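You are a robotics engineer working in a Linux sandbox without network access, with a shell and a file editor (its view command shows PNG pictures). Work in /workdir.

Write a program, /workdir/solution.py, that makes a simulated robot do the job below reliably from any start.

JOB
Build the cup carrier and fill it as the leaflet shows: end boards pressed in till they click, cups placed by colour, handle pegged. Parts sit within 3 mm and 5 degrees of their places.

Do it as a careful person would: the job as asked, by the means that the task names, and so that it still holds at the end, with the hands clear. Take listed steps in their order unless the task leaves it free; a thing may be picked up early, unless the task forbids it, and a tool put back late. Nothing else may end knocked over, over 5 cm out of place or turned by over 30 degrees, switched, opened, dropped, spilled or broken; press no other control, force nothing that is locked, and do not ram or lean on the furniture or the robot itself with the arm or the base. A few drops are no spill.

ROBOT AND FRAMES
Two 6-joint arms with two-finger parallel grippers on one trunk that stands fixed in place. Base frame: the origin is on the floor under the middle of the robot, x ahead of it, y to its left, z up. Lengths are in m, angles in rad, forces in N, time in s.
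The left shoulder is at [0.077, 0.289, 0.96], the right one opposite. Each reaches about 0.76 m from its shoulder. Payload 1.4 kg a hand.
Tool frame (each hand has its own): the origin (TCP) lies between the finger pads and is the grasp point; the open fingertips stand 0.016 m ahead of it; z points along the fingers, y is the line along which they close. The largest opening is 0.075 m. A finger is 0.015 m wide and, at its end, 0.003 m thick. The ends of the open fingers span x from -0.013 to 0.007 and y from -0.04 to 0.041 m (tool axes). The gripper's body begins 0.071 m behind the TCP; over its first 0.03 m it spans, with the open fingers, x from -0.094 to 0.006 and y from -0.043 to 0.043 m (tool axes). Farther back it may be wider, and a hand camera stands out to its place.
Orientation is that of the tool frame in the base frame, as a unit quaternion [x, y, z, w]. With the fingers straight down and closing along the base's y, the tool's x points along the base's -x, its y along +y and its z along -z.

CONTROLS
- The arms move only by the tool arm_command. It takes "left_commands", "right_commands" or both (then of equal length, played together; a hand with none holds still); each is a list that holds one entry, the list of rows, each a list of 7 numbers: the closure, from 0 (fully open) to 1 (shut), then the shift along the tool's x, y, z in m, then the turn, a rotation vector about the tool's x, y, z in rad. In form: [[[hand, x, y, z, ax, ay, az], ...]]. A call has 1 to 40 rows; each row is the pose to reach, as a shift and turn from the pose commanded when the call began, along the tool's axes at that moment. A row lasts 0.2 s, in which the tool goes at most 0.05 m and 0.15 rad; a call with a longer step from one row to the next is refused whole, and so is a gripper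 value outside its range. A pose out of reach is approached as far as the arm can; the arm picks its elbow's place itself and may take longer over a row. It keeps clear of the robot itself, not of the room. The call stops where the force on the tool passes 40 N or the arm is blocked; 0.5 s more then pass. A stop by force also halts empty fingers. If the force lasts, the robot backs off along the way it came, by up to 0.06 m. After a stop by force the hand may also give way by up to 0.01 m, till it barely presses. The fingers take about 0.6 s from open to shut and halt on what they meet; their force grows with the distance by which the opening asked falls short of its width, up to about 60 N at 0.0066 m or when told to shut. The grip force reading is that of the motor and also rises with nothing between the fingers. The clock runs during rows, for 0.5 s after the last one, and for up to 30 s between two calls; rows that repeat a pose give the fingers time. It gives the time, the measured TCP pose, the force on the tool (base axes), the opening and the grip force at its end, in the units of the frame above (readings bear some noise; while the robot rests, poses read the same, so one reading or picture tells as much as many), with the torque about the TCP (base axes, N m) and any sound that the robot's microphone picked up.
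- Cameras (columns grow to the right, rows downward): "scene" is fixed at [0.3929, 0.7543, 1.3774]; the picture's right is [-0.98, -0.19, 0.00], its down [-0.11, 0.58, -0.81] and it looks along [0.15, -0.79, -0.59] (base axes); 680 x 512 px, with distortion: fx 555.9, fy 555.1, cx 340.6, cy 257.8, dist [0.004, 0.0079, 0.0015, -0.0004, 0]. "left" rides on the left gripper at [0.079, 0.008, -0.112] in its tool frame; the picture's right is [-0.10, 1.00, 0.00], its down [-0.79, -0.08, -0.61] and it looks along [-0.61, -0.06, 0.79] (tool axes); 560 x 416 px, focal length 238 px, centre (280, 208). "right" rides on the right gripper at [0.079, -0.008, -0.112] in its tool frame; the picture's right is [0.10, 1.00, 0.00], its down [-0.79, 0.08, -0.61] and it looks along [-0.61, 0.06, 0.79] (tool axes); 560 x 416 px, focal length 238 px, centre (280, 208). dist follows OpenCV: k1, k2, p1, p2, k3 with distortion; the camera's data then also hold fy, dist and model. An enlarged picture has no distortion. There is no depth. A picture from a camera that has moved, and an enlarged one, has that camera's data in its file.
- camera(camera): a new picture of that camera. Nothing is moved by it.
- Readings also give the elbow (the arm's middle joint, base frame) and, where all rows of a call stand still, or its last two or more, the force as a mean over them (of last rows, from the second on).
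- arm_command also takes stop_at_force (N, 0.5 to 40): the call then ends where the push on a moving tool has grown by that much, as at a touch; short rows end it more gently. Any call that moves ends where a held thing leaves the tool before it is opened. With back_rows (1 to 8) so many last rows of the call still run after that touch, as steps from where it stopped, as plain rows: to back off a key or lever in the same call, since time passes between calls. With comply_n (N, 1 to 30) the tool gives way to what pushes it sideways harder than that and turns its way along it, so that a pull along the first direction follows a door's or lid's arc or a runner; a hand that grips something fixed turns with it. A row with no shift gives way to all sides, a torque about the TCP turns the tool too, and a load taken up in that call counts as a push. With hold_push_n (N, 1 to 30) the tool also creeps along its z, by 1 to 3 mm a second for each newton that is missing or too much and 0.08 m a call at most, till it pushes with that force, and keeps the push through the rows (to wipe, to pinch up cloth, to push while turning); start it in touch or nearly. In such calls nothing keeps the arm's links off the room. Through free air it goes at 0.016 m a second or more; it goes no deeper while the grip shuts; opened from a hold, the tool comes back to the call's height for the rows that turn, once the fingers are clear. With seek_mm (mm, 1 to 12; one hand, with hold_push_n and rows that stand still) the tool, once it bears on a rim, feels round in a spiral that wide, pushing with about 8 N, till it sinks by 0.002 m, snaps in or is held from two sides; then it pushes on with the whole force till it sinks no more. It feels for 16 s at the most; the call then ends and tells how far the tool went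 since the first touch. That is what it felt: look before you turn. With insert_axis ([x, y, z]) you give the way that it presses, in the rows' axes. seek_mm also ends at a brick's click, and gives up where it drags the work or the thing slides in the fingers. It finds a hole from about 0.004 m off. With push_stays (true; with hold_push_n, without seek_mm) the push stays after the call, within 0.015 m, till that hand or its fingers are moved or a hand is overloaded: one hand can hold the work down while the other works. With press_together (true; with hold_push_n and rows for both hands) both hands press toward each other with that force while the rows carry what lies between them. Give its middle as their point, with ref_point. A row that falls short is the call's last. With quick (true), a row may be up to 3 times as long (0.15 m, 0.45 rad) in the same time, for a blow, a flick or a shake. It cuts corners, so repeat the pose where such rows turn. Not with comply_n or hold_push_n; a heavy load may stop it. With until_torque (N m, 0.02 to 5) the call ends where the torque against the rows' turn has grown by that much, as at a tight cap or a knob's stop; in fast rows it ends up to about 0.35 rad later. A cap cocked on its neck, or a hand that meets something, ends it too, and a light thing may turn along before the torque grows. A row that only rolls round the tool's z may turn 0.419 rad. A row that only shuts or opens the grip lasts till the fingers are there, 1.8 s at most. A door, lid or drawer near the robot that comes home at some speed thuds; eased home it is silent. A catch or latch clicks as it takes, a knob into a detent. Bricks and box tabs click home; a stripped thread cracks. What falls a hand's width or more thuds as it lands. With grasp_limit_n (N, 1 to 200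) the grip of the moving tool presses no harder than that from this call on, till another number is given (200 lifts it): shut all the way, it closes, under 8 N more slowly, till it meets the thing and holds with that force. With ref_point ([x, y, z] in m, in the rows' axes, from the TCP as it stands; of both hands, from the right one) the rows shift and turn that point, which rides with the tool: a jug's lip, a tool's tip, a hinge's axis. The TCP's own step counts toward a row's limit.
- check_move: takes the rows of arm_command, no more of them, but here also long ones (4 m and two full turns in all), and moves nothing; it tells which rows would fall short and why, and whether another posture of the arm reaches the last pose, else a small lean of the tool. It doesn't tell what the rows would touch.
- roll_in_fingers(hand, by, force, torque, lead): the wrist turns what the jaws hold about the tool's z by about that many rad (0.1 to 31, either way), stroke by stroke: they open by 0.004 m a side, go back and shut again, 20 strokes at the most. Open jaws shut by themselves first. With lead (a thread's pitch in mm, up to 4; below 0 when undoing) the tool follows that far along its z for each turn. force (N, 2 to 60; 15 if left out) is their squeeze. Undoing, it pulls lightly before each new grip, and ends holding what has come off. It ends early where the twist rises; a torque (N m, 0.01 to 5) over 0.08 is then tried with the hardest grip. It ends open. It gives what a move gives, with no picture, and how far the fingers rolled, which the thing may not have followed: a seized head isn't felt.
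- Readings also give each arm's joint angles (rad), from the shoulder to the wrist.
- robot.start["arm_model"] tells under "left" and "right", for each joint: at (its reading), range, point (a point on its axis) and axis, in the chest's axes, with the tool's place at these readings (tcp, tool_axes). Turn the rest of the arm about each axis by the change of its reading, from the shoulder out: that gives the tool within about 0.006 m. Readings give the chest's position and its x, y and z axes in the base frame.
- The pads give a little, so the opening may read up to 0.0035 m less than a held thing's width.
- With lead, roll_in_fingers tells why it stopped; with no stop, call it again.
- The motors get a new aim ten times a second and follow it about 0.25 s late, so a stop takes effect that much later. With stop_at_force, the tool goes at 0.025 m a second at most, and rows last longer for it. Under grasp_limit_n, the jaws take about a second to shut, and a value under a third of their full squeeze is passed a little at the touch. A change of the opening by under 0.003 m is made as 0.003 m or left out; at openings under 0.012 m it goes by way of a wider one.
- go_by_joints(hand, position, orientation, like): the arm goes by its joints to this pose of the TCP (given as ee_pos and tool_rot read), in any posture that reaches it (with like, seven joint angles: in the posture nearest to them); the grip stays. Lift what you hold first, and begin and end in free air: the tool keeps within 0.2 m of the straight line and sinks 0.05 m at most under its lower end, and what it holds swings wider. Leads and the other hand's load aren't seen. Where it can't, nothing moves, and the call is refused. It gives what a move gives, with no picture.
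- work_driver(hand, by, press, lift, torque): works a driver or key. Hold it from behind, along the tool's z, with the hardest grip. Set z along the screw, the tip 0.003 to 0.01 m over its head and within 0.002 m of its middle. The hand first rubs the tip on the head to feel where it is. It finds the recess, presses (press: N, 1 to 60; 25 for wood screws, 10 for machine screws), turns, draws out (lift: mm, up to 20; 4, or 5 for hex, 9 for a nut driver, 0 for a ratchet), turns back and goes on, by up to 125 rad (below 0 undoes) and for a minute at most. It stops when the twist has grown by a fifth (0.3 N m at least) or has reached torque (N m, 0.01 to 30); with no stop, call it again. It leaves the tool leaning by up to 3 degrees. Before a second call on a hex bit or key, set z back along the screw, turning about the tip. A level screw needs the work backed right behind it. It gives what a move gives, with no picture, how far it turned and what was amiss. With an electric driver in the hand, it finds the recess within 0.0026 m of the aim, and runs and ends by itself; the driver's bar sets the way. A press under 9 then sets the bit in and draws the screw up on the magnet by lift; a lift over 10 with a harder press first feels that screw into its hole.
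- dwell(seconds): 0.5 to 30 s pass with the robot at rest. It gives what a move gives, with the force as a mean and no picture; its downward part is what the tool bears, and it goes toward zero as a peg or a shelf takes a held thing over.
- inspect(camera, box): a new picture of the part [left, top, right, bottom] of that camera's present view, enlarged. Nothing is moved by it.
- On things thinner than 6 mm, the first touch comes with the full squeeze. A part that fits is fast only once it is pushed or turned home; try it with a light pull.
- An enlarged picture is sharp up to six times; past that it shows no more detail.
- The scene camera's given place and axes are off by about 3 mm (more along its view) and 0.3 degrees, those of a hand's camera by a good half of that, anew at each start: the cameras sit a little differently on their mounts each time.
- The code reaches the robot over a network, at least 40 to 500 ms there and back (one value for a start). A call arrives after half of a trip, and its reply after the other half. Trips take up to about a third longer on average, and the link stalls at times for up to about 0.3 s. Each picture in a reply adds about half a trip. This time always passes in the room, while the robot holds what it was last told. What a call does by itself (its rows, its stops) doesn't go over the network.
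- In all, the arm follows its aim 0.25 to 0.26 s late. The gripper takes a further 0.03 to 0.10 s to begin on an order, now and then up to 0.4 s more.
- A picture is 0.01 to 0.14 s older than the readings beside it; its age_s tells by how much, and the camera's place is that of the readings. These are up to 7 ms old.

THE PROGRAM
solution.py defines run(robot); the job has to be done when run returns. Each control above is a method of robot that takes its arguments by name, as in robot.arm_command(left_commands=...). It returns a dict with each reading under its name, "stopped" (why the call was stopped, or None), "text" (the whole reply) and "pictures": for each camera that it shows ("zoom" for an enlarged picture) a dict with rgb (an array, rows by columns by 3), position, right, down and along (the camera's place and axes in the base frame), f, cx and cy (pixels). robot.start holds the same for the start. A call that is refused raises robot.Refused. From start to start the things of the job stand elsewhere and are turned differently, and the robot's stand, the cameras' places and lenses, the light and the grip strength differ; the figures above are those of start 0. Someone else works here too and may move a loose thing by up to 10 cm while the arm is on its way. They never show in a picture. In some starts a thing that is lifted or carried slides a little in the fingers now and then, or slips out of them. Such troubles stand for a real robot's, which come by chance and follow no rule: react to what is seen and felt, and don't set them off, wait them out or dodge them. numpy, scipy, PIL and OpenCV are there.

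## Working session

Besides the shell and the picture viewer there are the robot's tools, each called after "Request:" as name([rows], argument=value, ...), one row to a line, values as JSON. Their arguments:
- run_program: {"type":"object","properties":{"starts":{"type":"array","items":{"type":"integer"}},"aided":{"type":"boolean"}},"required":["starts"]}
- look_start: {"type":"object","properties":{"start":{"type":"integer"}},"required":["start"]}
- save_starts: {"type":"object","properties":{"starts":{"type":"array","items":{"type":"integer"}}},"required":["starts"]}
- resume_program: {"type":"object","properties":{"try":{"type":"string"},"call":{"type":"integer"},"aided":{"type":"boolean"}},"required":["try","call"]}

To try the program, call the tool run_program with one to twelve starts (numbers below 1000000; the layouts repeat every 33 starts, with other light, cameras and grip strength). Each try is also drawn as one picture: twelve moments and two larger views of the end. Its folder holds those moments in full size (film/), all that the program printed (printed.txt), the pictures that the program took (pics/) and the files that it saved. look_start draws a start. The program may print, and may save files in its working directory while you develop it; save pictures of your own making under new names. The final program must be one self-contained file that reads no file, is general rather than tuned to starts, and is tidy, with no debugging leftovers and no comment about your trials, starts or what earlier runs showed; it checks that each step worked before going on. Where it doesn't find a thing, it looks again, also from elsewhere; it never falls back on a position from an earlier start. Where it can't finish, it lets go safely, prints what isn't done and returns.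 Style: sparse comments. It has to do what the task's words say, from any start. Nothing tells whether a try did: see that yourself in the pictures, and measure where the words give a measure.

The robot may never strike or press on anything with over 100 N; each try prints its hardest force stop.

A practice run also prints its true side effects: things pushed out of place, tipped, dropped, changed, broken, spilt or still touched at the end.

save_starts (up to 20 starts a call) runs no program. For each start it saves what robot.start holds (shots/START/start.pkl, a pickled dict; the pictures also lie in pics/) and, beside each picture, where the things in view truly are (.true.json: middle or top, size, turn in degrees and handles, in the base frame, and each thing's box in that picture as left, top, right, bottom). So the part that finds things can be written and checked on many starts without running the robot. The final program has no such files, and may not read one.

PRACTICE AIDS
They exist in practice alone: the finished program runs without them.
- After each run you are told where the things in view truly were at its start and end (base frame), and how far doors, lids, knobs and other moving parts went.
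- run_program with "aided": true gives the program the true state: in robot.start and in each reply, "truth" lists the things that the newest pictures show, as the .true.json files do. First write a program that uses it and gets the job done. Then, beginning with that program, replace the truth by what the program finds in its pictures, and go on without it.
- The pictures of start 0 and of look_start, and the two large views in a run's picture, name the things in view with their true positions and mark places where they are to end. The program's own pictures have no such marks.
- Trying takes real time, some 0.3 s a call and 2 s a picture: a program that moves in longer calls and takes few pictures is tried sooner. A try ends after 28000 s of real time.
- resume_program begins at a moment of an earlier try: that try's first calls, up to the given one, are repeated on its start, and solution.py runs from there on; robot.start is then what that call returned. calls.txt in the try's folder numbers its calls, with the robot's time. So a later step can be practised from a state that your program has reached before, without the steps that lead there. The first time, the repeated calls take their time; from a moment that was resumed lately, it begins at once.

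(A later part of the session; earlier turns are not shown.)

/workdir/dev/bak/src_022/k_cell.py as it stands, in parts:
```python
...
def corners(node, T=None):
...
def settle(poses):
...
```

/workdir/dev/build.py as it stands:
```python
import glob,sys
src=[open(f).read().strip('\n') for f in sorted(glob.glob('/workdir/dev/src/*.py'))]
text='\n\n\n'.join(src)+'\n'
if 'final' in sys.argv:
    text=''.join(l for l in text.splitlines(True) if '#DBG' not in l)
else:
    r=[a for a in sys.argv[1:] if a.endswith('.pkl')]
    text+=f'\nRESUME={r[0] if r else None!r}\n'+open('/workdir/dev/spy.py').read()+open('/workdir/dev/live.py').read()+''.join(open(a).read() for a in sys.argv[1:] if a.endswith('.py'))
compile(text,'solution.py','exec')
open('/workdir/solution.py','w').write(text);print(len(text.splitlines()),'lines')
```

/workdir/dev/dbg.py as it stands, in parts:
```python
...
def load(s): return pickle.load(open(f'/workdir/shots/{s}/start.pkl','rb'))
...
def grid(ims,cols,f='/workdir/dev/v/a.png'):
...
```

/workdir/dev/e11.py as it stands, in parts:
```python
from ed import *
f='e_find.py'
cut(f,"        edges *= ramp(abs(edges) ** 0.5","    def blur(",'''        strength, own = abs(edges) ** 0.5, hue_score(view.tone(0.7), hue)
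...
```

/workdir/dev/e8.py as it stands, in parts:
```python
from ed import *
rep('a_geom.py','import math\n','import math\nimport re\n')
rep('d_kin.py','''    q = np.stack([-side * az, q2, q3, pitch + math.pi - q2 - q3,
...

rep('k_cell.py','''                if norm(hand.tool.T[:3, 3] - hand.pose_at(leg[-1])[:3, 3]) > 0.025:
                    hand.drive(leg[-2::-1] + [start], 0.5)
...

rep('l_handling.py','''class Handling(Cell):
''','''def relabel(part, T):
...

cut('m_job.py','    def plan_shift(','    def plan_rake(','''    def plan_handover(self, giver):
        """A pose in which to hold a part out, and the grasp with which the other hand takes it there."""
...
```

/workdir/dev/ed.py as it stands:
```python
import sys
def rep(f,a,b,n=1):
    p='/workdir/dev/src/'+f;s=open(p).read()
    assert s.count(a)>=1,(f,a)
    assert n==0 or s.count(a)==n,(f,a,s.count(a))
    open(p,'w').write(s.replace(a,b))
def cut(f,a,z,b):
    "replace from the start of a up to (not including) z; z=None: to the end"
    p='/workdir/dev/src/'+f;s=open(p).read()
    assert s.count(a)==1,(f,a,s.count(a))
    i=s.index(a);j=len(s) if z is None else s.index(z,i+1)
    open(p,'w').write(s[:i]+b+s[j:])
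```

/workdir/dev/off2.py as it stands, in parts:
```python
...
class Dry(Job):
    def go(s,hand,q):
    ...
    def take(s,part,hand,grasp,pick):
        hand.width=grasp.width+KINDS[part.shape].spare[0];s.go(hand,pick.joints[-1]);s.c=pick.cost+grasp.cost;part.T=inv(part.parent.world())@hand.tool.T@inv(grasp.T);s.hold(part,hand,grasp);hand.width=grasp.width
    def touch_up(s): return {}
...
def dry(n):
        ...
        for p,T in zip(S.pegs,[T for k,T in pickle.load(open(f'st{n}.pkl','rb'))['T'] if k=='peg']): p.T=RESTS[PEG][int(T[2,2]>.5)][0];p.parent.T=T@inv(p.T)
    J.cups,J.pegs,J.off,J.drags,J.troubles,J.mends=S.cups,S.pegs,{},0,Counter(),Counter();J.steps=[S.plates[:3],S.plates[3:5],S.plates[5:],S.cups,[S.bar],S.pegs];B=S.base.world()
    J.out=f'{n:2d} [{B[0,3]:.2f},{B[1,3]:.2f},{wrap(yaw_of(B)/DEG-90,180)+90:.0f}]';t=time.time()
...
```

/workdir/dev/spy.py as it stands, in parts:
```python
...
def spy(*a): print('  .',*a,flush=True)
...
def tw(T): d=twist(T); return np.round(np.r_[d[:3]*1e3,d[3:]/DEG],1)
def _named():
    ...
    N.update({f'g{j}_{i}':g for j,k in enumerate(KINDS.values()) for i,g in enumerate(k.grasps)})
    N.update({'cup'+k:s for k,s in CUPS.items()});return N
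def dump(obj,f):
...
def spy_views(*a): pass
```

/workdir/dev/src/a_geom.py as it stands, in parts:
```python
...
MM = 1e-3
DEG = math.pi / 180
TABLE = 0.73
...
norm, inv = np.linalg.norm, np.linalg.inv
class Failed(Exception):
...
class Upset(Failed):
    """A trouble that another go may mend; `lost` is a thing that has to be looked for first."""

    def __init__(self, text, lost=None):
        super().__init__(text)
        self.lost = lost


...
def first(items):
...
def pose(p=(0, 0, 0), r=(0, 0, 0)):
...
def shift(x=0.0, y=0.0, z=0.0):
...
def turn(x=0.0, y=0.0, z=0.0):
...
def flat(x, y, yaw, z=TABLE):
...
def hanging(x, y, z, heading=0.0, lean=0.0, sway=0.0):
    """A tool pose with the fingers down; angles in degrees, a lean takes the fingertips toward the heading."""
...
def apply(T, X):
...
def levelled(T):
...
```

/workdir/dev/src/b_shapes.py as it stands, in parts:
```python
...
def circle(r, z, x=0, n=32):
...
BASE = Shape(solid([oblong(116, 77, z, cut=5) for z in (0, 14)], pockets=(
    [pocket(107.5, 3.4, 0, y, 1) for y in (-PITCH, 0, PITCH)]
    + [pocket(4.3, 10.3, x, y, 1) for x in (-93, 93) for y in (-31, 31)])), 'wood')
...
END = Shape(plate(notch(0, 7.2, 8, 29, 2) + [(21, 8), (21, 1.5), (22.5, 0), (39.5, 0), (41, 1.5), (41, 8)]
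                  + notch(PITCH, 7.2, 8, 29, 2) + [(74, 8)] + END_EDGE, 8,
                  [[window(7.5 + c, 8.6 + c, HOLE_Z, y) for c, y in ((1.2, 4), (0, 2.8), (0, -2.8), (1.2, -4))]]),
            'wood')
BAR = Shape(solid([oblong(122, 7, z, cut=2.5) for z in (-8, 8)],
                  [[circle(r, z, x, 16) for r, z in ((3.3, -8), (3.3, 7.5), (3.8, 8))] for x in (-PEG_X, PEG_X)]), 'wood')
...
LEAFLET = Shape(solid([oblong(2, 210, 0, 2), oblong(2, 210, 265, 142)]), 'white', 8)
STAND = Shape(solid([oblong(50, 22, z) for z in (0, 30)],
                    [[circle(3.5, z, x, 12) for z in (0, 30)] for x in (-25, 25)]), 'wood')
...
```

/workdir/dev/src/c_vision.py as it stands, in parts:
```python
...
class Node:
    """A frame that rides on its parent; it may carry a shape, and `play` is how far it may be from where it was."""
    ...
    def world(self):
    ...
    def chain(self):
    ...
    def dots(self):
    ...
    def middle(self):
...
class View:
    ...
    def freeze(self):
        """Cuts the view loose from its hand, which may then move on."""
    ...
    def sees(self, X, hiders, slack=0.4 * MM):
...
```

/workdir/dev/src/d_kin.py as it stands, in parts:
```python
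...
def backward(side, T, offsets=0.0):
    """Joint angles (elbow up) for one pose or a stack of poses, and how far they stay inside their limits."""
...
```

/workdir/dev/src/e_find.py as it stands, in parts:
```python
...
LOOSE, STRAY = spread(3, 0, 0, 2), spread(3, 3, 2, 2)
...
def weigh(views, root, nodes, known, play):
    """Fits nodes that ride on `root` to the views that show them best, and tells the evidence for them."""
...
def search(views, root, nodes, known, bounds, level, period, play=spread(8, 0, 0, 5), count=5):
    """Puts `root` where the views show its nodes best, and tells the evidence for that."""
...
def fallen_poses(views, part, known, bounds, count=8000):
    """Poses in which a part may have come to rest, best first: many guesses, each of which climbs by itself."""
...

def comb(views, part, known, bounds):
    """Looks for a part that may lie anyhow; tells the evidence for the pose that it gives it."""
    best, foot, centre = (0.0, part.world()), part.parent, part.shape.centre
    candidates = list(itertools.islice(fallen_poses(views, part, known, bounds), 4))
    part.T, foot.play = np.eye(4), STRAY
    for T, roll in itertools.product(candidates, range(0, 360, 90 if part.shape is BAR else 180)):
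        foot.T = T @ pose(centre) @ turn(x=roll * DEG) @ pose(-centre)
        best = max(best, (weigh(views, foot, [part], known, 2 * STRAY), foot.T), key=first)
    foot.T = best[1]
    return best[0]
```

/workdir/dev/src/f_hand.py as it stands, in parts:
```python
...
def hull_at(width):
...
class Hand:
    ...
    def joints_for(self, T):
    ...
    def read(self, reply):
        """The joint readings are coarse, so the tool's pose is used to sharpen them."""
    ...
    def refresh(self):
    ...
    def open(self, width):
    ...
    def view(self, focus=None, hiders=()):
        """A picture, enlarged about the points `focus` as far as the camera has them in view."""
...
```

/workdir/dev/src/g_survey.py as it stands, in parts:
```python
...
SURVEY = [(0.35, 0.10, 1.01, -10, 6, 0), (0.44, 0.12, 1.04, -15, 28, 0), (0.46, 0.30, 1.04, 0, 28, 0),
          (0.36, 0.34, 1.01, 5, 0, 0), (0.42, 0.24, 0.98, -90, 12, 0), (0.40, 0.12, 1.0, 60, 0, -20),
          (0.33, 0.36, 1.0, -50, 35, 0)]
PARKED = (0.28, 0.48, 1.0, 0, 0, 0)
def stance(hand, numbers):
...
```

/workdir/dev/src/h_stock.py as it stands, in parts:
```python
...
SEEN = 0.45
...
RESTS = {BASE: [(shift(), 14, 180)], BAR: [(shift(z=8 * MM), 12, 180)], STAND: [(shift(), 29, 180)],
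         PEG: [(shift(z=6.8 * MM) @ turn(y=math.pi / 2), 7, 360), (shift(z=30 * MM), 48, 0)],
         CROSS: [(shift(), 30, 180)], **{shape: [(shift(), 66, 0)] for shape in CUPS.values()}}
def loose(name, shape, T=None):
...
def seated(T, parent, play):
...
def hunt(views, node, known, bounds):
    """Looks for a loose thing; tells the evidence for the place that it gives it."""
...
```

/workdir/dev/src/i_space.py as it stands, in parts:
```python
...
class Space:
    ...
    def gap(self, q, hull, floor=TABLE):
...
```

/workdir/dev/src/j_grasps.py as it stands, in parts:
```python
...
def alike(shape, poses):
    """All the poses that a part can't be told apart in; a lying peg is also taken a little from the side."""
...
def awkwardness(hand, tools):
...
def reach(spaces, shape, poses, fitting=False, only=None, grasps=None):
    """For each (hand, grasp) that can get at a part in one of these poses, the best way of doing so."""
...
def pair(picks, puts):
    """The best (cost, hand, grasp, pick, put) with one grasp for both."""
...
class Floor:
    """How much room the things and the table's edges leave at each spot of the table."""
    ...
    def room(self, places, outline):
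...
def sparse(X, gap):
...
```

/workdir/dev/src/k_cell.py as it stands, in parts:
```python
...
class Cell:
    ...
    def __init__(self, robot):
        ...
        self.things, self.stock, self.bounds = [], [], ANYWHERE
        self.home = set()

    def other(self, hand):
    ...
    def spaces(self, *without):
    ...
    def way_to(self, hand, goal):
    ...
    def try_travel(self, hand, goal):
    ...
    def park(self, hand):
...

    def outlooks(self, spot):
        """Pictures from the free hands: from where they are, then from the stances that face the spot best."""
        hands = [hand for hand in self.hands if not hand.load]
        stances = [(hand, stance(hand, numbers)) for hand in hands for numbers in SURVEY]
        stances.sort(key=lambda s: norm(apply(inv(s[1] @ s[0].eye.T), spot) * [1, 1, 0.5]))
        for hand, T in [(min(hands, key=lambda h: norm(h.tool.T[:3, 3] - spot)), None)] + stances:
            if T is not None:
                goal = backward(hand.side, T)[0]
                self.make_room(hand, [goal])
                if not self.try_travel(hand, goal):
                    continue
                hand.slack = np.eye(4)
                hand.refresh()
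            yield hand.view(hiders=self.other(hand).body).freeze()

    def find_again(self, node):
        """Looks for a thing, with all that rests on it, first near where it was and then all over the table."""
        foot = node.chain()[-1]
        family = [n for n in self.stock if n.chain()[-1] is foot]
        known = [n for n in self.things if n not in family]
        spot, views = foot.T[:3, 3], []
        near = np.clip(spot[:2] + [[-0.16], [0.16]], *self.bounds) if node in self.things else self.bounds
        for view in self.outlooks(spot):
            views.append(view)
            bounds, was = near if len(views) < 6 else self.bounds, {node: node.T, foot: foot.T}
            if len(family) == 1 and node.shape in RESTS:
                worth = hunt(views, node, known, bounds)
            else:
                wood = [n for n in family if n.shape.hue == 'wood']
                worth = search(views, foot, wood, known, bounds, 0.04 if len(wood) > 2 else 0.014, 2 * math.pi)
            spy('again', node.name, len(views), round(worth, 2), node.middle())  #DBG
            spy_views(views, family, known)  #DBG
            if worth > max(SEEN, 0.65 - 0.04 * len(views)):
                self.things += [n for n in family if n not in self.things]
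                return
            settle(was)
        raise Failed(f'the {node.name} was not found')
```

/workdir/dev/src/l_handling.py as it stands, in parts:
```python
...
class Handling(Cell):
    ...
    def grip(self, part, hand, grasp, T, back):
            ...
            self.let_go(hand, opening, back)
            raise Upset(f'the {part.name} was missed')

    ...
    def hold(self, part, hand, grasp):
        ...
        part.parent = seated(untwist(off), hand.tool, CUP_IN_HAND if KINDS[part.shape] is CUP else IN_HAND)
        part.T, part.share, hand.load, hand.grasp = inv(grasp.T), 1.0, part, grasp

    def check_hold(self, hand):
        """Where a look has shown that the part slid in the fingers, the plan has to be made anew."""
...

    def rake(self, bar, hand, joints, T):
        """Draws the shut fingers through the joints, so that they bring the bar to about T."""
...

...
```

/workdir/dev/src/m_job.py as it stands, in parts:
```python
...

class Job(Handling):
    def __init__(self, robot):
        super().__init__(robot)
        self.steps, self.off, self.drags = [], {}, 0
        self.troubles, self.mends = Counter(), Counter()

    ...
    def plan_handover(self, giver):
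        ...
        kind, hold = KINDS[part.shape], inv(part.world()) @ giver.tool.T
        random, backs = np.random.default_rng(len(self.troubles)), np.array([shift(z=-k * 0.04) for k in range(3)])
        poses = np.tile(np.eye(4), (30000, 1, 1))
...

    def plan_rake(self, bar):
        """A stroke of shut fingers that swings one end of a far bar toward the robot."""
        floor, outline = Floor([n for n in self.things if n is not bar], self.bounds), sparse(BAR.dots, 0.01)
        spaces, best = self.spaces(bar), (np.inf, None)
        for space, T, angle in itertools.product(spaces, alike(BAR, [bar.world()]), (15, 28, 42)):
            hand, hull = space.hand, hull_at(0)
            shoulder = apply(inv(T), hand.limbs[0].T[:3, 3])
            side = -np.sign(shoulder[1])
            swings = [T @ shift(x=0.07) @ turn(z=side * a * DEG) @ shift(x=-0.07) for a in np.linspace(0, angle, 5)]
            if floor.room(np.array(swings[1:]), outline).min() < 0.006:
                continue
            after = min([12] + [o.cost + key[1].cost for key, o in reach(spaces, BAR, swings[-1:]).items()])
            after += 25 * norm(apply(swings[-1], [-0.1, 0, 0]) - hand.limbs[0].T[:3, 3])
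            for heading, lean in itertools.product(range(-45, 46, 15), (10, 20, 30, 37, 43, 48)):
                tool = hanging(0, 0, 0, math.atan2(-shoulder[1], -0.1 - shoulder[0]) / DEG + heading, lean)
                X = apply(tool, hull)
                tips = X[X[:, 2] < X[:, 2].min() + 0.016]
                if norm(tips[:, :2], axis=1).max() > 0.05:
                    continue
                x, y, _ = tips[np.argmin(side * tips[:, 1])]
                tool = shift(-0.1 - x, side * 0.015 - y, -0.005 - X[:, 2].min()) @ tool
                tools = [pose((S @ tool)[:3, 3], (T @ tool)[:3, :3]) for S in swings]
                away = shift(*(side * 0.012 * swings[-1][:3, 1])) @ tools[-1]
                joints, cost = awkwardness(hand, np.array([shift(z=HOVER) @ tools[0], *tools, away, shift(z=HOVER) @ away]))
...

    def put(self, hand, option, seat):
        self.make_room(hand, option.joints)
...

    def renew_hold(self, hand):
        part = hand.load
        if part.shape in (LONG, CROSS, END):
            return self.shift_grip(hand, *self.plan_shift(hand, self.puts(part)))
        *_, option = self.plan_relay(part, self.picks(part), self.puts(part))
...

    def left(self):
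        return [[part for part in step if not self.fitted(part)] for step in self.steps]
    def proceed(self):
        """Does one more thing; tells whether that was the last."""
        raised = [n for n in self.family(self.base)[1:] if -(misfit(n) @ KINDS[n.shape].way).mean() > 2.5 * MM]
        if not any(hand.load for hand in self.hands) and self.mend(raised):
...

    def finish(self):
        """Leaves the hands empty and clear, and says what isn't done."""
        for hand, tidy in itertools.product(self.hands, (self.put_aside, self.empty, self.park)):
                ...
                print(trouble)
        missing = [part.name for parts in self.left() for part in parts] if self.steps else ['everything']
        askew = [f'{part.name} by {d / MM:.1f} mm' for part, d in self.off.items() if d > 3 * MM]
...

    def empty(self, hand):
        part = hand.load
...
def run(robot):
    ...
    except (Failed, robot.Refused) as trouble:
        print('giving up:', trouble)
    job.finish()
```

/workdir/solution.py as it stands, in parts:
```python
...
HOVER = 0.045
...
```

```bash
cd /workdir/dev; cat > e12.py <<'EOF'
from ed import *
f='e_find.py'
cut(f,"def comb(",None,'''def comb(views, part, known, bounds):
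    """Looks for a part that may lie anyhow near where it was; tells the evidence for the pose that it gives it."""
    best, foot, centre = (0.0, part.world()), part.parent, part.shape.centre
    candidates = list(itertools.islice(fallen_poses([v for v in views if v.zoom == 1], part, known, bounds), 4))
    part.T, foot.play = np.eye(4), STRAY
    for T, roll in itertools.product(candidates, range(0, 360, 90 if part.shape is BAR else 180)):
        foot.T = T @ pose(centre) @ turn(x=roll * DEG) @ pose(-centre)
        best = max(best, (weigh(views, foot, [part], known, 2 * STRAY), foot.T), key=first)
    foot.T = best[1]
    up = foot.T[2, :3]
    if abs(up).max() > 0.996 and part.shape.hue == 'wood' and corners(part)[:, 2].min() < TABLE + 4 * MM:
        part.T = pose(r=foot.T[:3, :3]) @ pose(r=np.cross(np.round(up), up))
        part.T[2, 3] = -corners(part, part.T)[:, 2].min()
        foot.T, foot.play = flat(*foot.T[:2, 3], 0), LOOSE
    return best[0]
''')
f='k_cell.py'
rep(f,"        self.home = set()\n","        self.home, self.fallen = set(), set()\n")
cut(f,"    def outlooks(",None,'''    def outlooks(self, spot):
        """The free hands: one where it is, then each at the stances that face the spot best."""
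        hands = [hand for hand in self.hands if not hand.load]
        yield min(hands, key=lambda h: norm(h.tool.T[:3, 3] - spot))
        stances = [(hand, stance(hand, numbers)) for hand in hands for numbers in SURVEY]
        for hand, T in sorted(stances, key=lambda s: norm(apply(inv(s[1] @ s[0].eye.T), spot) * [1, 1, 0.5])):
            goal = backward(hand.side, T)[0]
            self.make_room(hand, [goal])
            if self.try_travel(hand, goal):
                hand.slack = np.eye(4)
                hand.refresh()
                yield hand

    def seek(self, views, node, family, known, bounds):
        """Looks for a thing as it should stand on the table."""
        foot, wood = node.chain()[-1], [n for n in family if n.shape.hue == 'wood']
        foot.play = LOOSE
        if len(family) > 1 or node.shape is BASE:
            return search(views, foot, wood, known, bounds, 0.04 if len(wood) > 2 else 0.014, 2 * math.pi)
        return hunt(views, node, known, bounds) if node.shape in RESTS else 0.0

    def find_again(self, node):
        """Looks for a thing, with all that rests on it; a part that seems to have fallen has to be found so twice."""
        foot = node.chain()[-1]
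        family = [n for n in self.stock if n.chain()[-1] is foot]
        known, was = [n for n in self.things if n not in family], {node: node.T, foot: foot.T}
        spot, views, count, guess = node.middle(), [], 0, None
        near = np.clip(spot[:2] + [[-0.18], [0.18]], *self.bounds) if node in self.things else self.bounds
        may_fall = family == [node] and node.shape in KINDS and node in self.things
        for count, hand in enumerate(self.outlooks(spot), 1):
            foci = [None] + ([] if guess is None or not hand.lens.sees(guess, []).any() else [guess])
            views += [hand.view(focus, self.other(hand).body).freeze() for focus in foci]
            worth = self.seek(views, node, family, known, near if count < 6 else self.bounds)
            spy('again', node.name, count, round(worth, 2), node.middle())  #DBG
            found = worth > max(SEEN, 0.65 - 0.04 * count + 0.12 * may_fall)
            if not found and may_fall and count > 2 and count % 2:
                settle(was)
                worth = comb(views, node, known, self.bounds) - max(worth - 0.6, 0)
                spy('combed', round(worth, 2), tw(node.world()))  #DBG
                found = worth > 0.55 and guess is not None and norm(node.middle() - guess.mean(0)) < 0.008
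                guess = corners(node)
                self.fallen |= {node} if found else set()
            spy_views(views, family, known)  #DBG
            if found:
                self.things += [n for n in family if n not in self.things]
                return
            settle(was)
        raise Failed(f'the {node.name} was not found')
''')
f='l_handling.py'
rep(f,"        part.T, part.share, hand.load, hand.grasp = inv(grasp.T), 1.0, part, grasp\n","        part.T, part.share, hand.load, hand.grasp = inv(grasp.T), 1.0, part, grasp\n        self.fallen.discard(part)\n")
f='m_job.py'
rep(f,"        self.steps, self.off, self.drags = [], {}, 0\n","        self.steps, self.lost, self.off, self.drags = [], [], {}, 0\n")
rep(f,"np.random.default_rng(len(self.troubles))","np.random.default_rng(self.troubles.total())")
cut(f,"    def renew_hold(","    def left(",'''    def count(self, trouble):
        """How often a trouble has come since the last part went in."""
        key = trouble, sum(map(len, self.left()))
        self.troubles[key] += 1
        if self.troubles[key] > 6:
            raise Failed(f'{trouble}, time and again')
        return self.troubles[key]

    def renew_hold(self, hand):
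        """Gets another grasp on a held part, by way of the table or of the other hand."""
        part = hand.load
        goes = self.count(f'the {part.name} is held amiss')
        *_, option = self.plan_relay(part, self.picks(part), self.puts(part))
        if option:
            self.set_down(hand, option)
        elif goes != 4 and (plan := self.plan_handover(hand)):
            self.hand_over(hand, *plan)
        else:
            self.put_aside(hand)
            raise Upset(f'the {part.name} had to be put aside', part)

    def salvage(self, parts):
        """Takes a part in any way at all, where no grasp leads on to its seat."""
        for which, part in itertools.product(range(3), parts):
            kind = KINDS[part.shape]
            grasps = (kind.grasps, kind.close_grasps, kind.odd_grasps)[which]
            if picks := reach(self.spaces(*[part][:which < 2]), part.shape, [part.world()], grasps=grasps):
                (hand, grasp), pick = min(picks.items(), key=lambda p: p[0][1].cost + p[1].cost)
                spy('SALVAGE', part.name, which, hand.name, tw(grasp.T), pick.gap, pick.cost)  #DBG
                return self.take(part, hand, grasp, pick)
        raise Failed(f'the {parts[0].name} is out of reach')

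    def choose(self, picks, puts):
        """The part to go on with, the plan for it, and whether that leads straight to its seat."""
        plans = {part: pair(picks[part], puts[part]) for part in picks}
        part = min(plans, key=lambda p: plans[p][0] + 5 * (p.shape.hue == 'white'))
        best = part, plans[part], True
        for p in picks if plans[part][0] > 11 else ():
            relay = self.plan_relay(p, picks[p], puts[p])
            if relay[0] + 1 < best[1][0]:
                best = p, relay, False
        return best

    def advance(self, parts):
        """Does the next thing that brings one of these parts nearer to its seat."""
        held = [hand.load for hand in self.hands if hand.load]
        if not any(part in self.things for part in parts):
            self.find_again(parts[0])
        parts = [part for part in parts if part in self.things]
        urgent = held or [part for part in parts if part in self.fallen]
        picks = {part: self.picks(part) for part in urgent or parts}
        if not urgent and self.drags < 3 and (plan := self.plan_drag(parts, picks)):
            self.drags += 1
            self.drag(*plan)
            return any(map(self.fitted, self.cups)) and self.touch_up()
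        puts = {part: self.puts(part) for part in picks}
        part, (cost, hand, grasp, pick, put), direct = self.choose(picks, puts)
        if hand is None:
            if held:
                return self.renew_hold(next(iter(picks[part]))[0])
            if not puts[part] and not urgent:
                raise Failed(f'the place of the {part.name} is out of reach')
            if part.shape is BAR and not urgent and (plan := self.plan_rake(part)):
                return self.rake(part, *plan)
            return self.salvage(list(picks))
        spy('PLAN', part.name, hand.name, direct, round(cost, 1), tw(grasp.T), pick.gap, put.gap, put.joints[0])  #DBG
        host = self.host(part.shape)
        seat = seated(inv(host.world()) @ put.part, host, KINDS[part.shape].play)
        if not held:
            self.take(part, hand, grasp, pick)
        if direct:
            self.put(hand, put, seat)
            if part in self.cups and all(map(self.fitted, self.cups)):
                self.touch_up()
        else:
            self.set_down(hand, put)

    def recover(self, upset):
        """Notes what is lost; where the same trouble keeps coming, the hands make a fresh start."""
        goes = self.count(str(upset))
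        if upset.lost and goes >= upset.patience:
            self.lost.append(upset.lost)
        for hand in self.hands:
            if hand.load in self.lost:
                self.empty(hand)
            elif goes > 1 and not hand.load:
                self.park(hand)
        for hand in self.hands:
            if hand.load and goes in (2, 4) and not self.lost:
                self.renew_hold(hand)

''')
rep(f,'''        raised = [n for n in self.family''','''        while self.lost:
            self.find_again(self.lost[0])
            self.lost = [n for n in self.lost if n is not self.lost[0]]
        raised = [n for n in self.family''')
rep(f,'''    def finish(self):
        """Leaves''','''    def finish(self, reviewed):
        """Leaves''')
cut(f,"        missing = [part.name for parts","    def empty(",'''        missing = [part for parts in self.left() for part in parts]
        faults = {'not put in': [part.name for part in missing] if self.steps else ['everything'],
                  'not clicked in': [n.name for n in self.things if n.shape is END and n not in (*self.home, *missing)],
                  'off its place': [f'{part.name} by {d / MM:.1f} mm' for part, d in self.off.items() if d > 3 * MM]}
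        for fault, names in faults.items():
            if names:
                print(f'{fault}:', ', '.join(names))
        if not any(faults.values()):
            print('the carrier is built, filled and pegged' if reviewed else 'the last check is not done')

''')
rep(f,'''        part = hand.load
        part.parent, part.T = Node('foot', T=levelled(shift(*part.middle())), play=LOOSE), np.eye(4)
''','''        part = hand.load
        part.parent, part.T = Node('foot', T=part.world(), play=LOOSE), np.eye(4)
''')
rep(f,'''        print('giving up:', trouble)
    job.finish()''','''        print('giving up:', trouble)
        job.finish(False)
    else:
        job.finish(True)''')
f='a_geom.py'
rep(f,'''`lost` is a thing that has to be looked for first."""

    def __init__(self, text, lost=None):
        super().__init__(text)
        self.lost = lost
''','''`lost` has to be looked for once it has come `patience` times."""

    def __init__(self, text, lost=None, patience=1):
        super().__init__(text)
        self.lost, self.patience = lost, patience
''')
rep('l_handling.py',"raise Upset(f'the {part.name} was missed')","raise Upset(f'the {part.name} was missed', None if part.chain()[-1].name != 'foot' else part, 2)")
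EOF
python e12.py
python - <<'EOF'
s=open('/workdir/dev/off2.py').read()
s=s.replace("hand.width=grasp.width+KINDS[part.shape].spare[0];","hand.width=grasp.wide;")
s=s.replace("J.cups,J.pegs,J.off","J.home,J.fallen,J.lost=set(),set(),[];J.cups,J.pegs,J.off")
s=s.replace("    def rake(","""    def hand_over(s,giver,joints,grasp,spin,start):
        part,taker=giver.load,s.other(giver);s.park(taker);s.go(giver,joints);taker.width=grasp.wide
        if s.way_to(taker,start) is None: s.out+='(noway-taker)'
        taker.q=taker.goal=taker.joints_for(part.world()@spin@grasp.T)[0];taker.refresh();part.T=part.T@spin;s.hold(part,taker,grasp);taker.width=grasp.width
        giver.load=None;giver.width=giver.grasp.wide;giver.q=giver.joints_for(giver.tool.T@shift(z=-HOVER))[0];giver.refresh()
        if s.way_to(giver,backward(giver.side,stance(giver,PARKED))[0]) is None: s.out+='(noway-giver)'
        s.park(giver);s.out+=' HANDOVER'
    def rake(""")
open('/workdir/dev/off2.py','w').write(s)
s=open('/workdir/dev/spy.py').read()
s=s.replace("    N.update({'cup'","    N.update({f'o{j}_{i}':g for j,k in enumerate(KINDS.values()) for i,g in enumerate(k.close_grasps+k.odd_grasps)})\n    N.update({'cup'")
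open('/workdir/dev/spy.py','w').write(s)
EOF
python --version; python build.py
export OMP_NUM_THREADS=1; (timeout 550 python off2.py "[5,3,0,1,2,4,6]" > v/d1.txt 2>&1 &) ; timeout 550 python off2.py "[21,7,8,9,10,11,12]" > v/d2.txt 2>&1; sleep 5; cat v/d1.txt v/d2.txt | cut -c1-420
```

```text
Python 3.13.15
2521 lines
 5 [0.54,0.09,87] Ll3 [0.40,0.06,87] Ll3 Ll3 Xl5 ~Xl5 Xl3 El3 El1 cr3 cr4 cr5 cr2 cr8 cr3 Br6 pr4 ~pr7 pr6 (85s)
 3 [0.52,-0.05,10] Ll4 [0.44,-0.08,85] Ll4 Ll4 Xl5 ~Xl5 Xr3 [0.42,-0.04,85] El4 El6 cr3 cr4 cr7 cr2 cr3 ~cr1 cr5 FAILED the B is out of reach (76s)
 0 [0.55,0.00,2] Ll4 [0.44,-0.02,107] Ll4 Ll4 Xl5 ~Xl5 Xl4 El3 El4 cr3 cr4 cr6 cr2 cr4 ~cr2 cl6 RAKEr ~Br2 Bl5 pr7 ~pr5 pr7 (81s)
 1 [0.45,-0.01,9] Ll3 [0.46,0.00,144] Ll3 Ll3 [0.46,0.00,24] Xl5 ~Xl5 Xl4 El4 El4 cr3 cr4 cr5 cr6 cr2 cr4 [0.52,-0.10,144] RAKEr ~Br2 Bl5 pr8 ~pr4 pr6 (83s)
 2 [0.47,0.02,179] Ll3 [0.40,0.04,119] Ll3 Ll3 Xl5 ~Xl5 Xl4 El3 El1 [0.40,0.02,29] cr3 cr4 cr5 cl6 cr2 cr4 [0.52,0.10,44] ~Br2 Bl7 pr5 ~pr2 pl7 (96s)
 4 [0.52,-0.02,80] Ll4 [0.40,0.00,95] Ll4 Ll4 Xl5 ~Xl5 Xl4 El5 El2 cr3 cr4 cr5 cr2 cr3 cr8 RAKEr ~Br3 Br6 pr3 pr7 (78s)
21 [0.55,0.01,165] Ll4 [0.52,0.00,135] Ll4 Ll4 [0.54,0.04,105] [0.44,0.02,90] Xl5 ~Xl5 Xl4 El3 El2 cr3 cr4 cr2 cr3 cr8 ~cr3 cr5 FAILED the B is out of reach (79s)
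 7 [0.47,-0.02,97] Ll3 [0.38,0.02,97] Ll3 Ll3 Xl5 ~Xl4 Xl3 El3 El2 cr3 cr4 cr6 cr2 cr8 cl4 ~Br3 Br6 pr3 pr7 (87s)
 8 [0.47,0.02,17] Ll3 [0.38,0.02,107] Ll3 Ll3 Xl5 ~Xl4 Xl4 El3 El2 cr3 cl4 cr5 cr6 cr2 cr4 RAKEr Br8 pr3 pr6 (86s)
 9 [0.42,0.02,169] Ll3 [0.38,0.04,94] Ll3 Ll3 Xl5 ~Xl5 Xl3 El3 El1 cr3 cl3 cr5 cr2 cr8 cr4 Br8 pr7 pr9 (87s)
10 [0.47,-0.02,101] Ll3 Ll4 [0.36,0.00,101] Ll3 Xl5 ~Xl5 Xl4 El3 El1 cr3 cr4 cr6 cr7 cr2 cr4 ~Br2 Br5 pr7 pr8 (86s)
11 [0.52,-0.06,0] Ll4 [0.38,0.00,105] Ll3 Ll3 Xl5 ~Xl5 Xl3 El4 El2 cr3 cr4 cr6 cr2 cr8 cl4 RAKEr ~Br2 Br5 pr8 ~pr4 pr7 (91s)
```

```bash
cd /workdir/dev; cat off.py | head -40; cat > t72.py <<'EOF'
from off2 import *
import off2
ims=[]
E=pickle.load(open('env.pkl','rb'))
for n in range(33):
    H,S=world(n);B=S.bar.world();ends=apply(B,[[-.11,0,0],[.11,0,0]])[:,:2]
    print(n,ends.round(2).tolist(),'r',norm(ends-[.06,-.3],axis=1).round(3),'l',norm(ends-[.06,.3],axis=1).round(2))
for n in (3,21):
    H,S=world(n);T=S.things+[loose('leaflet',LEAFLET,E[n]['leaflet'])]+([loose('stand',STAND,E[n]['stand'])] if E[n]['stand'] is not None else [])
    im=np.zeros((600,1000,3),np.uint8)
    for t in T:
        X=t.dots();col={'wood':(200,160,90),'dark':(80,80,80),'white':(230,230,230),'red':(255,0,0),'blue':(60,90,255),'green':(0,200,80)}[t.shape.hue]
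        for x,y,z in X[::2]:
            u,v=int(500-y*800),int(600-(x-.15)*800)
            if 0<=u<1000 and 0<=v<600: im[v,u]=col
    for r in (.5,.55,.6,.65): cv2.circle(im,(740,int(600+.09*800)),int(r*800),(255,0,255),1)
    ims.append(im)
grid(ims,2)
EOF
python t72.py | awk '{print}' | cut -c1-100
```

```text
from dbg import *
class R0:
    def __init__(s,n): s.start=load(n)
def world(n):
    r=R0(n);H=[Hand(r,'left',1),Hand(r,'right',-1)]
    for h in H: h.q=h.goal=backward(h.side,stance(h,PARKED))[0];h.refresh()
    S=Stock.__new__(Stock);tr=truth(n);N=tnodes(tr)
    S.base=loose('base',BASE,N['base'].T);S.rack=loose('rack',RACK,N['rack'].T)
    S.plates=[Node(nm,s,parent=seated(shift(0,(k-3)*.036,.006),S.rack.parent,IN_RACK)) for k,(nm,s) in enumerate(zip('LLLXXEE',[LONG]*3+[CROSS]*2+[END]*2))]
    C=[N[k].T for k in N if k[0]=='c'];rng=np.random.default_rng(n);rng.shuffle(C)
    S.cups=[loose('c',CUPS[h],T) for T,h in zip(C,['blue','green','white']*2)]
    S.bar=loose('B',BAR,shift(z=-.008)@N['bar'].T);S.pegs=[]
    for t in tr:
        if t['name']=='handle peg':
            p=loose('p',PEG,flat(*t['centre'][:2],rng.uniform(0,7)));S.pegs.append(p)
            if not t['tilt']: p.T=shift(z=.03)
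    S.things=[S.base,S.rack,*S.plates,*S.cups,S.bar,*S.pegs]
    return H,S
if __name__=='__main__':
  for n in range(int(sys.argv[1]),33,2):
    H,S=world(n);t=time.time();out=''
    if len(sys.argv)>2: S.base.parent.T=flat(*eval(sys.argv[2]))
    free={k:list(v) for k,v in PLACES.items()}
    for p in [*S.plates,*sorted(S.cups,key=lambda c:c.shape.hue=='white'),S.bar,*S.pegs]:
        if not free[p.shape]: continue
        sp=[Space(h,[x for x in S.things if x is not p]) for h in H];B=S.base.world()
        picks=reach(sp,p.shape,[p.world()]);puts=reach(sp,p.shape,[B@T for T in free[p.shape]],True)
        b=pair(picks,puts);k=0
        if b[1]: k=int(np.argmin([norm((B@T)[:3,3]-b[4].part[:3,3]) for T in free[p.shape]]));out+=f' {p.name}{b[1].name[0]}{b[0]:<4.1f}'
        else: out+=f' {p.name}'+('-' if picks else 'P')+('-' if puts else 'Q')+'***'
        p.T=np.eye(4);p.parent=Node('s',T=free[p.shape].pop(k),parent=S.base.parent)
    print(f'{n:2d} {B[0,3]:.2f} {B[1,3]:5.2f} {wrap(yaw_of(B)/DEG-90,180)+90:4.0f}',out,round(time.time()-t),flush=True)
0 [[0.64, -0.25], [0.66, -0.47]] r [0.584 0.627] l [0.8  0.98]
1 [[0.62, -0.24], [0.64, -0.45]] r [0.565 0.601] l [0.78 0.95]
2 [[0.82, -0.25], [0.6, -0.25]] r [0.763 0.543] l [0.94 0.77]
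3 [[0.71, -0.32], [0.68, -0.1]] r [0.653 0.653] l [0.9  0.74]
4 [[0.69, -0.24], [0.69, -0.46]] r [0.636 0.653] l [0.83 0.99]
5 [[0.59, -0.42], [0.37, -0.44]] r [0.542 0.337] l [0.9 0.8]
6 [[0.62, -0.19], [0.62, -0.41]] r [0.567 0.569] l [0.74 0.91]
7 [[0.6, -0.3], [0.82, -0.36]] r [0.544 0.758] l [0.81 1.  ]
8 [[0.6, -0.18], [0.6, -0.4]] r [0.555 0.552] l [0.73 0.89]
9 [[0.28, -0.46], [0.5, -0.46]] r [0.272 0.465] l [0.79 0.87]
10 [[0.58, -0.4], [0.58, -0.18]] r [0.526 0.531] l [0.87 0.7 ]
11 [[0.63, -0.18], [0.66, -0.4]] r [0.581 0.607] l [0.74 0.92]
12 [[0.55, -0.07], [0.57, 0.15]] r [0.54 0.68] l [0.62 0.54]
13 [[0.66, 0.12], [0.66, -0.1]] r [0.732 0.629] l [0.63 0.72]
14 [[0.58, -0.35], [0.66, -0.14]] r [0.524 0.624] l [0.83 0.75]
15 [[0.66, -0.42], [0.84, -0.29]] r [0.614 0.78 ] l [0.94 0.98]
16 [[0.66, -0.15], [0.69, -0.37]] r [0.62  0.632] l [0.75 0.92]
17 [[0.66, -0.27], [0.65, -0.49]] r [0.602 0.621] l [0.83 0.99]
18 [[0.59, -0.21], [0.6, 0.01]] r [0.541 0.627] l [0.74 0.62]
19 [[0.65, 0.15], [0.69, -0.06]] r [0.741 0.676] l [0.61 0.73]
20 [[0.64, 0.16], [0.57, -0.05]] r [0.737 0.569] l [0.59 0.62]
21 [[0.76, -0.15], [0.72, 0.06]] r [0.71 0.75] l [0.83 0.7 ]
22 [[0.65, 0.17], [0.63, -0.05]] r [0.757 0.623] l [0.61 0.67]
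23 [[0.62, -0.17], [0.63, 0.05]] r [0.576 0.669] l [0.73 0.62]
24 [[0.69, -0.08], [0.7, -0.3]] r [0.666 0.636] l [0.73 0.87]
25 [[0.63, -0.3], [0.64, -0.08]] r [0.57  0.618] l [0.83 0.69]
26 [[0.65, -0.45], [0.66, -0.23]] r [0.607 0.601] l [0.95 0.8 ]
27 [[0.83, -0.34], [0.64, -0.44]] r [0.775 0.599] l [1.   0.94]
28 [[0.46, -0.08], [0.24, -0.12]] r [0.452 0.252] l [0.55 0.46]
29 [[0.64, -0.16], [0.64, -0.38]] r [0.594 0.589] l [0.73 0.89]
30 [[0.66, -0.21], [0.72, -0.42]] r [0.607 0.673] l [0.79 0.98]
31 [[0.6, -0.21], [0.59, -0.43]] r [0.546 0.547] l [0.74 0.9 ]
32 [[0.61, -0.24], [0.59, -0.02]] r [0.548 0.594] l [0.77 0.62]
```

View /workdir/dev/v/a.png

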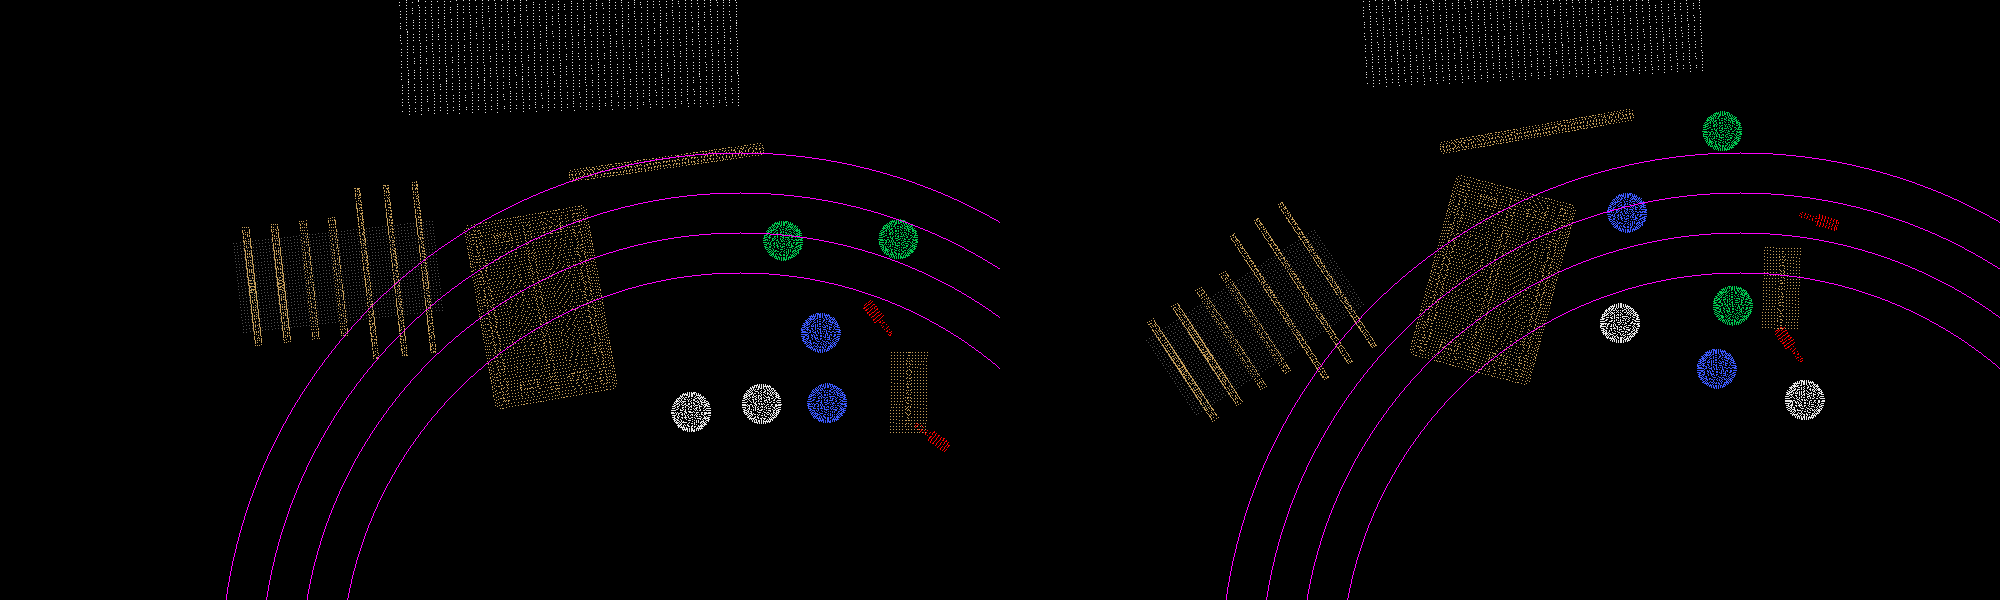

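```bash
cd /workdir/dev; cat > e13.py <<'EOF'
from ed import *
f='m_job.py'
cut(f,"    def plan_rake(","    def put(",'''    def plan_rake(self, bar):
        """A stroke of shut fingers that swings one end of a far bar toward the robot."""
        floor, outline = Floor([n for n in self.things if n is not bar], self.bounds), sparse(BAR.dots, 0.01)
        spaces, hull, best = self.spaces(bar), hull_at(0), (np.inf, None)
        for space, T, angle in itertools.product(spaces, alike(BAR, [bar.world()]), (15, 28, 42)):
            hand = space.hand
            shoulder = apply(inv(T), hand.limbs[0].T[:3, 3])
            side = -np.sign(shoulder[1])
            swings = [T @ shift(x=0.05) @ turn(z=side * a * DEG) @ shift(x=-0.05) for a in np.linspace(0, angle, 5)]
            if floor.room(np.array(swings[1:]), outline).min() < 0.006:
                continue
            after = min([12] + [o.cost + key[1].cost for key, o in reach(spaces, BAR, swings[-1:]).items()])
            after += 25 * norm(apply(swings[-1], [-0.1, 0, 0]) - hand.limbs[0].T[:3, 3])
            for tool, cost in hooks(math.atan2(-shoulder[1], -0.1 - shoulder[0]) / DEG, side):
                tools = [pose((S @ tool)[:3, 3], (T @ tool)[:3, :3]) for S in swings]
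                away = shift(*(side * 0.012 * swings[-1][:3, 1])) @ tools[-1]
                joints, strain = awkwardness(hand, np.array([shift(z=HOVER) @ tools[0], *tools, away, shift(z=HOVER) @ away]))
                if cost + strain + after < best[0] and min(space.gap(q, hull, 0) for q in joints) > 0.008:
                    best = cost + strain + after, (hand, joints, swings[-1])
        spy('rake', round(best[0], 1), best[1] and (tw(bar.world()), tw(best[1][2]), best[1][0].name, best[1][1][1]))  #DBG
        return best[1]

''')
rep(f,'''class Job(Handling):''','''def hooks(bearing, side):
    """Poses, in the bar's axes, of shut fingers behind its end, and how poor a hold each of them has."""
    hull = hull_at(0)
    for heading, lean, roll in itertools.product(range(-45, 46, 15), (10, 20, 30, 37, 43, 48, 53, 57), (0, -50, 50, -70, 70)):
        tool = hanging(0, 0, 0, bearing + heading, lean) @ turn(z=roll * DEG)
        X = apply(tool, hull)
        for bite, behind in ((0.013, 0.015), (0.007, 0.011)):
            tips = X[X[:, 2] < X[:, 2].min() + bite]
            if norm(tips[:, :2], axis=1).max() < 0.05:
                x, y, _ = tips[np.argmin(side * tips[:, 1])]
                yield (shift(-0.103 - x, side * behind - y, 0.008 - bite - X[:, 2].min()) @ tool,
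                       8 * tool[1, 2] ** 2 + abs(roll) / 30 + 400 * (0.013 - bite))


class Job(Handling):''')
EOF
python e13.py; cat > t73.py <<'EOF'
from off2 import *
import off2,dbg
def late(n,place):
    work=Job.work;Job.work=lambda s:None;J=dry(n);Job.work=work
    J.base.parent.T=place;free={k:list(v) for k,v in PLACES.items()}
    for p in [x for st in J.steps[:4] for x in st]:
        p.T=np.eye(4);p.parent=seated(free[p.shape].pop(),J.base,KINDS[p.shape].play)
    return J
if __name__=='__main__':
  for n,pl in ((3,flat(.42,-.04,85*DEG)),(21,flat(.44,.02,90*DEG)),(4,flat(.4,0,95*DEG))):
    J=late(n,pl);print(J.bounds);t=time.time();J.plan_rake(J.bar);print(time.time()-t)
EOF
OMP_NUM_THREADS=1 python t73.py x v
```

```text
 3 [0.52,-0.05,10] (0s)
[[ 0.322 -0.612]
 [ 0.994  0.438]]
  . rake 20.5 (array([ 697., -208.,  738.,    0.,    0.,   98.]), array([ 662.1, -199.9,  738. ,    0. ,    0. ,   56. ]), 'right', array([0.0161, 1.3528, 0.7927, 0.2329, 1.958 , 1.2486]))
1.7507336139678955
21 [0.55,0.01,165] (0s)
[[ 0.356 -0.508]
 [ 0.996  0.542]]
  . rake 30.1 (array([736., -46., 738.,   0.,   0., 100.]), array([700.8, -39.2, 738. ,   0. ,   0. ,  58. ]), 'right', array([ 0.2286,  1.5373,  0.5645,  0.0626,  1.3412, -1.3741]))
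1.4560377597808838
 4 [0.52,-0.02,80] (0s)
[[ 0.2986 -0.6   ]
 [ 0.9986  0.6   ]]
  . rake 19.6 (array([ 693., -349.,  738.,    0.,    0.,  -90.]), array([ 659.5, -361.8,  738. ,    0. ,    0. ,  -48. ]), 'right', array([ 0.0042,  1.358 ,  0.7527,  0.4161,  0.9599, -1.555 ]))
1.8197929859161377
```

```bash
cd /workdir/dev; python - <<'EOF'
from ed import *
rep('m_job.py',"                return self.rake(part, *plan)\n","                self.count('the bar lies too far off')\n                return self.rake(part, *plan)\n")
EOF
python build.py; rm -rf bak/src_027; cp -r src bak/src_027; export OMP_NUM_THREADS=1; timeout 300 python off2.py "[21,3]" | cut -c1-300; nohup nice python off2.py "list(range(13,21))+list(range(22,33))" > v/d3.txt 2>&1 &
```

```text
2528 lines
21 [0.55,0.01,165] Ll4 [0.52,0.00,135] Ll4 Ll4 [0.54,0.04,105] [0.44,0.02,90] Xl5 ~Xl5 Xl4 El3 El2 cr3 cr4 cr2 cr3 cr8 ~cr3 cr5 RAKEr Br8 ~pr6 pr6 FAILED the p is out of reach (89s)
 3 [0.52,-0.05,10] Ll4 [0.44,-0.08,85] Ll4 Ll4 Xl5 ~Xl5 Xr3 [0.42,-0.04,85] El4 El6 cr3 cr4 cr7 cr2 cr3 ~cr1 cr5 RAKEr Br9 pr6 pr9 (87s)
```

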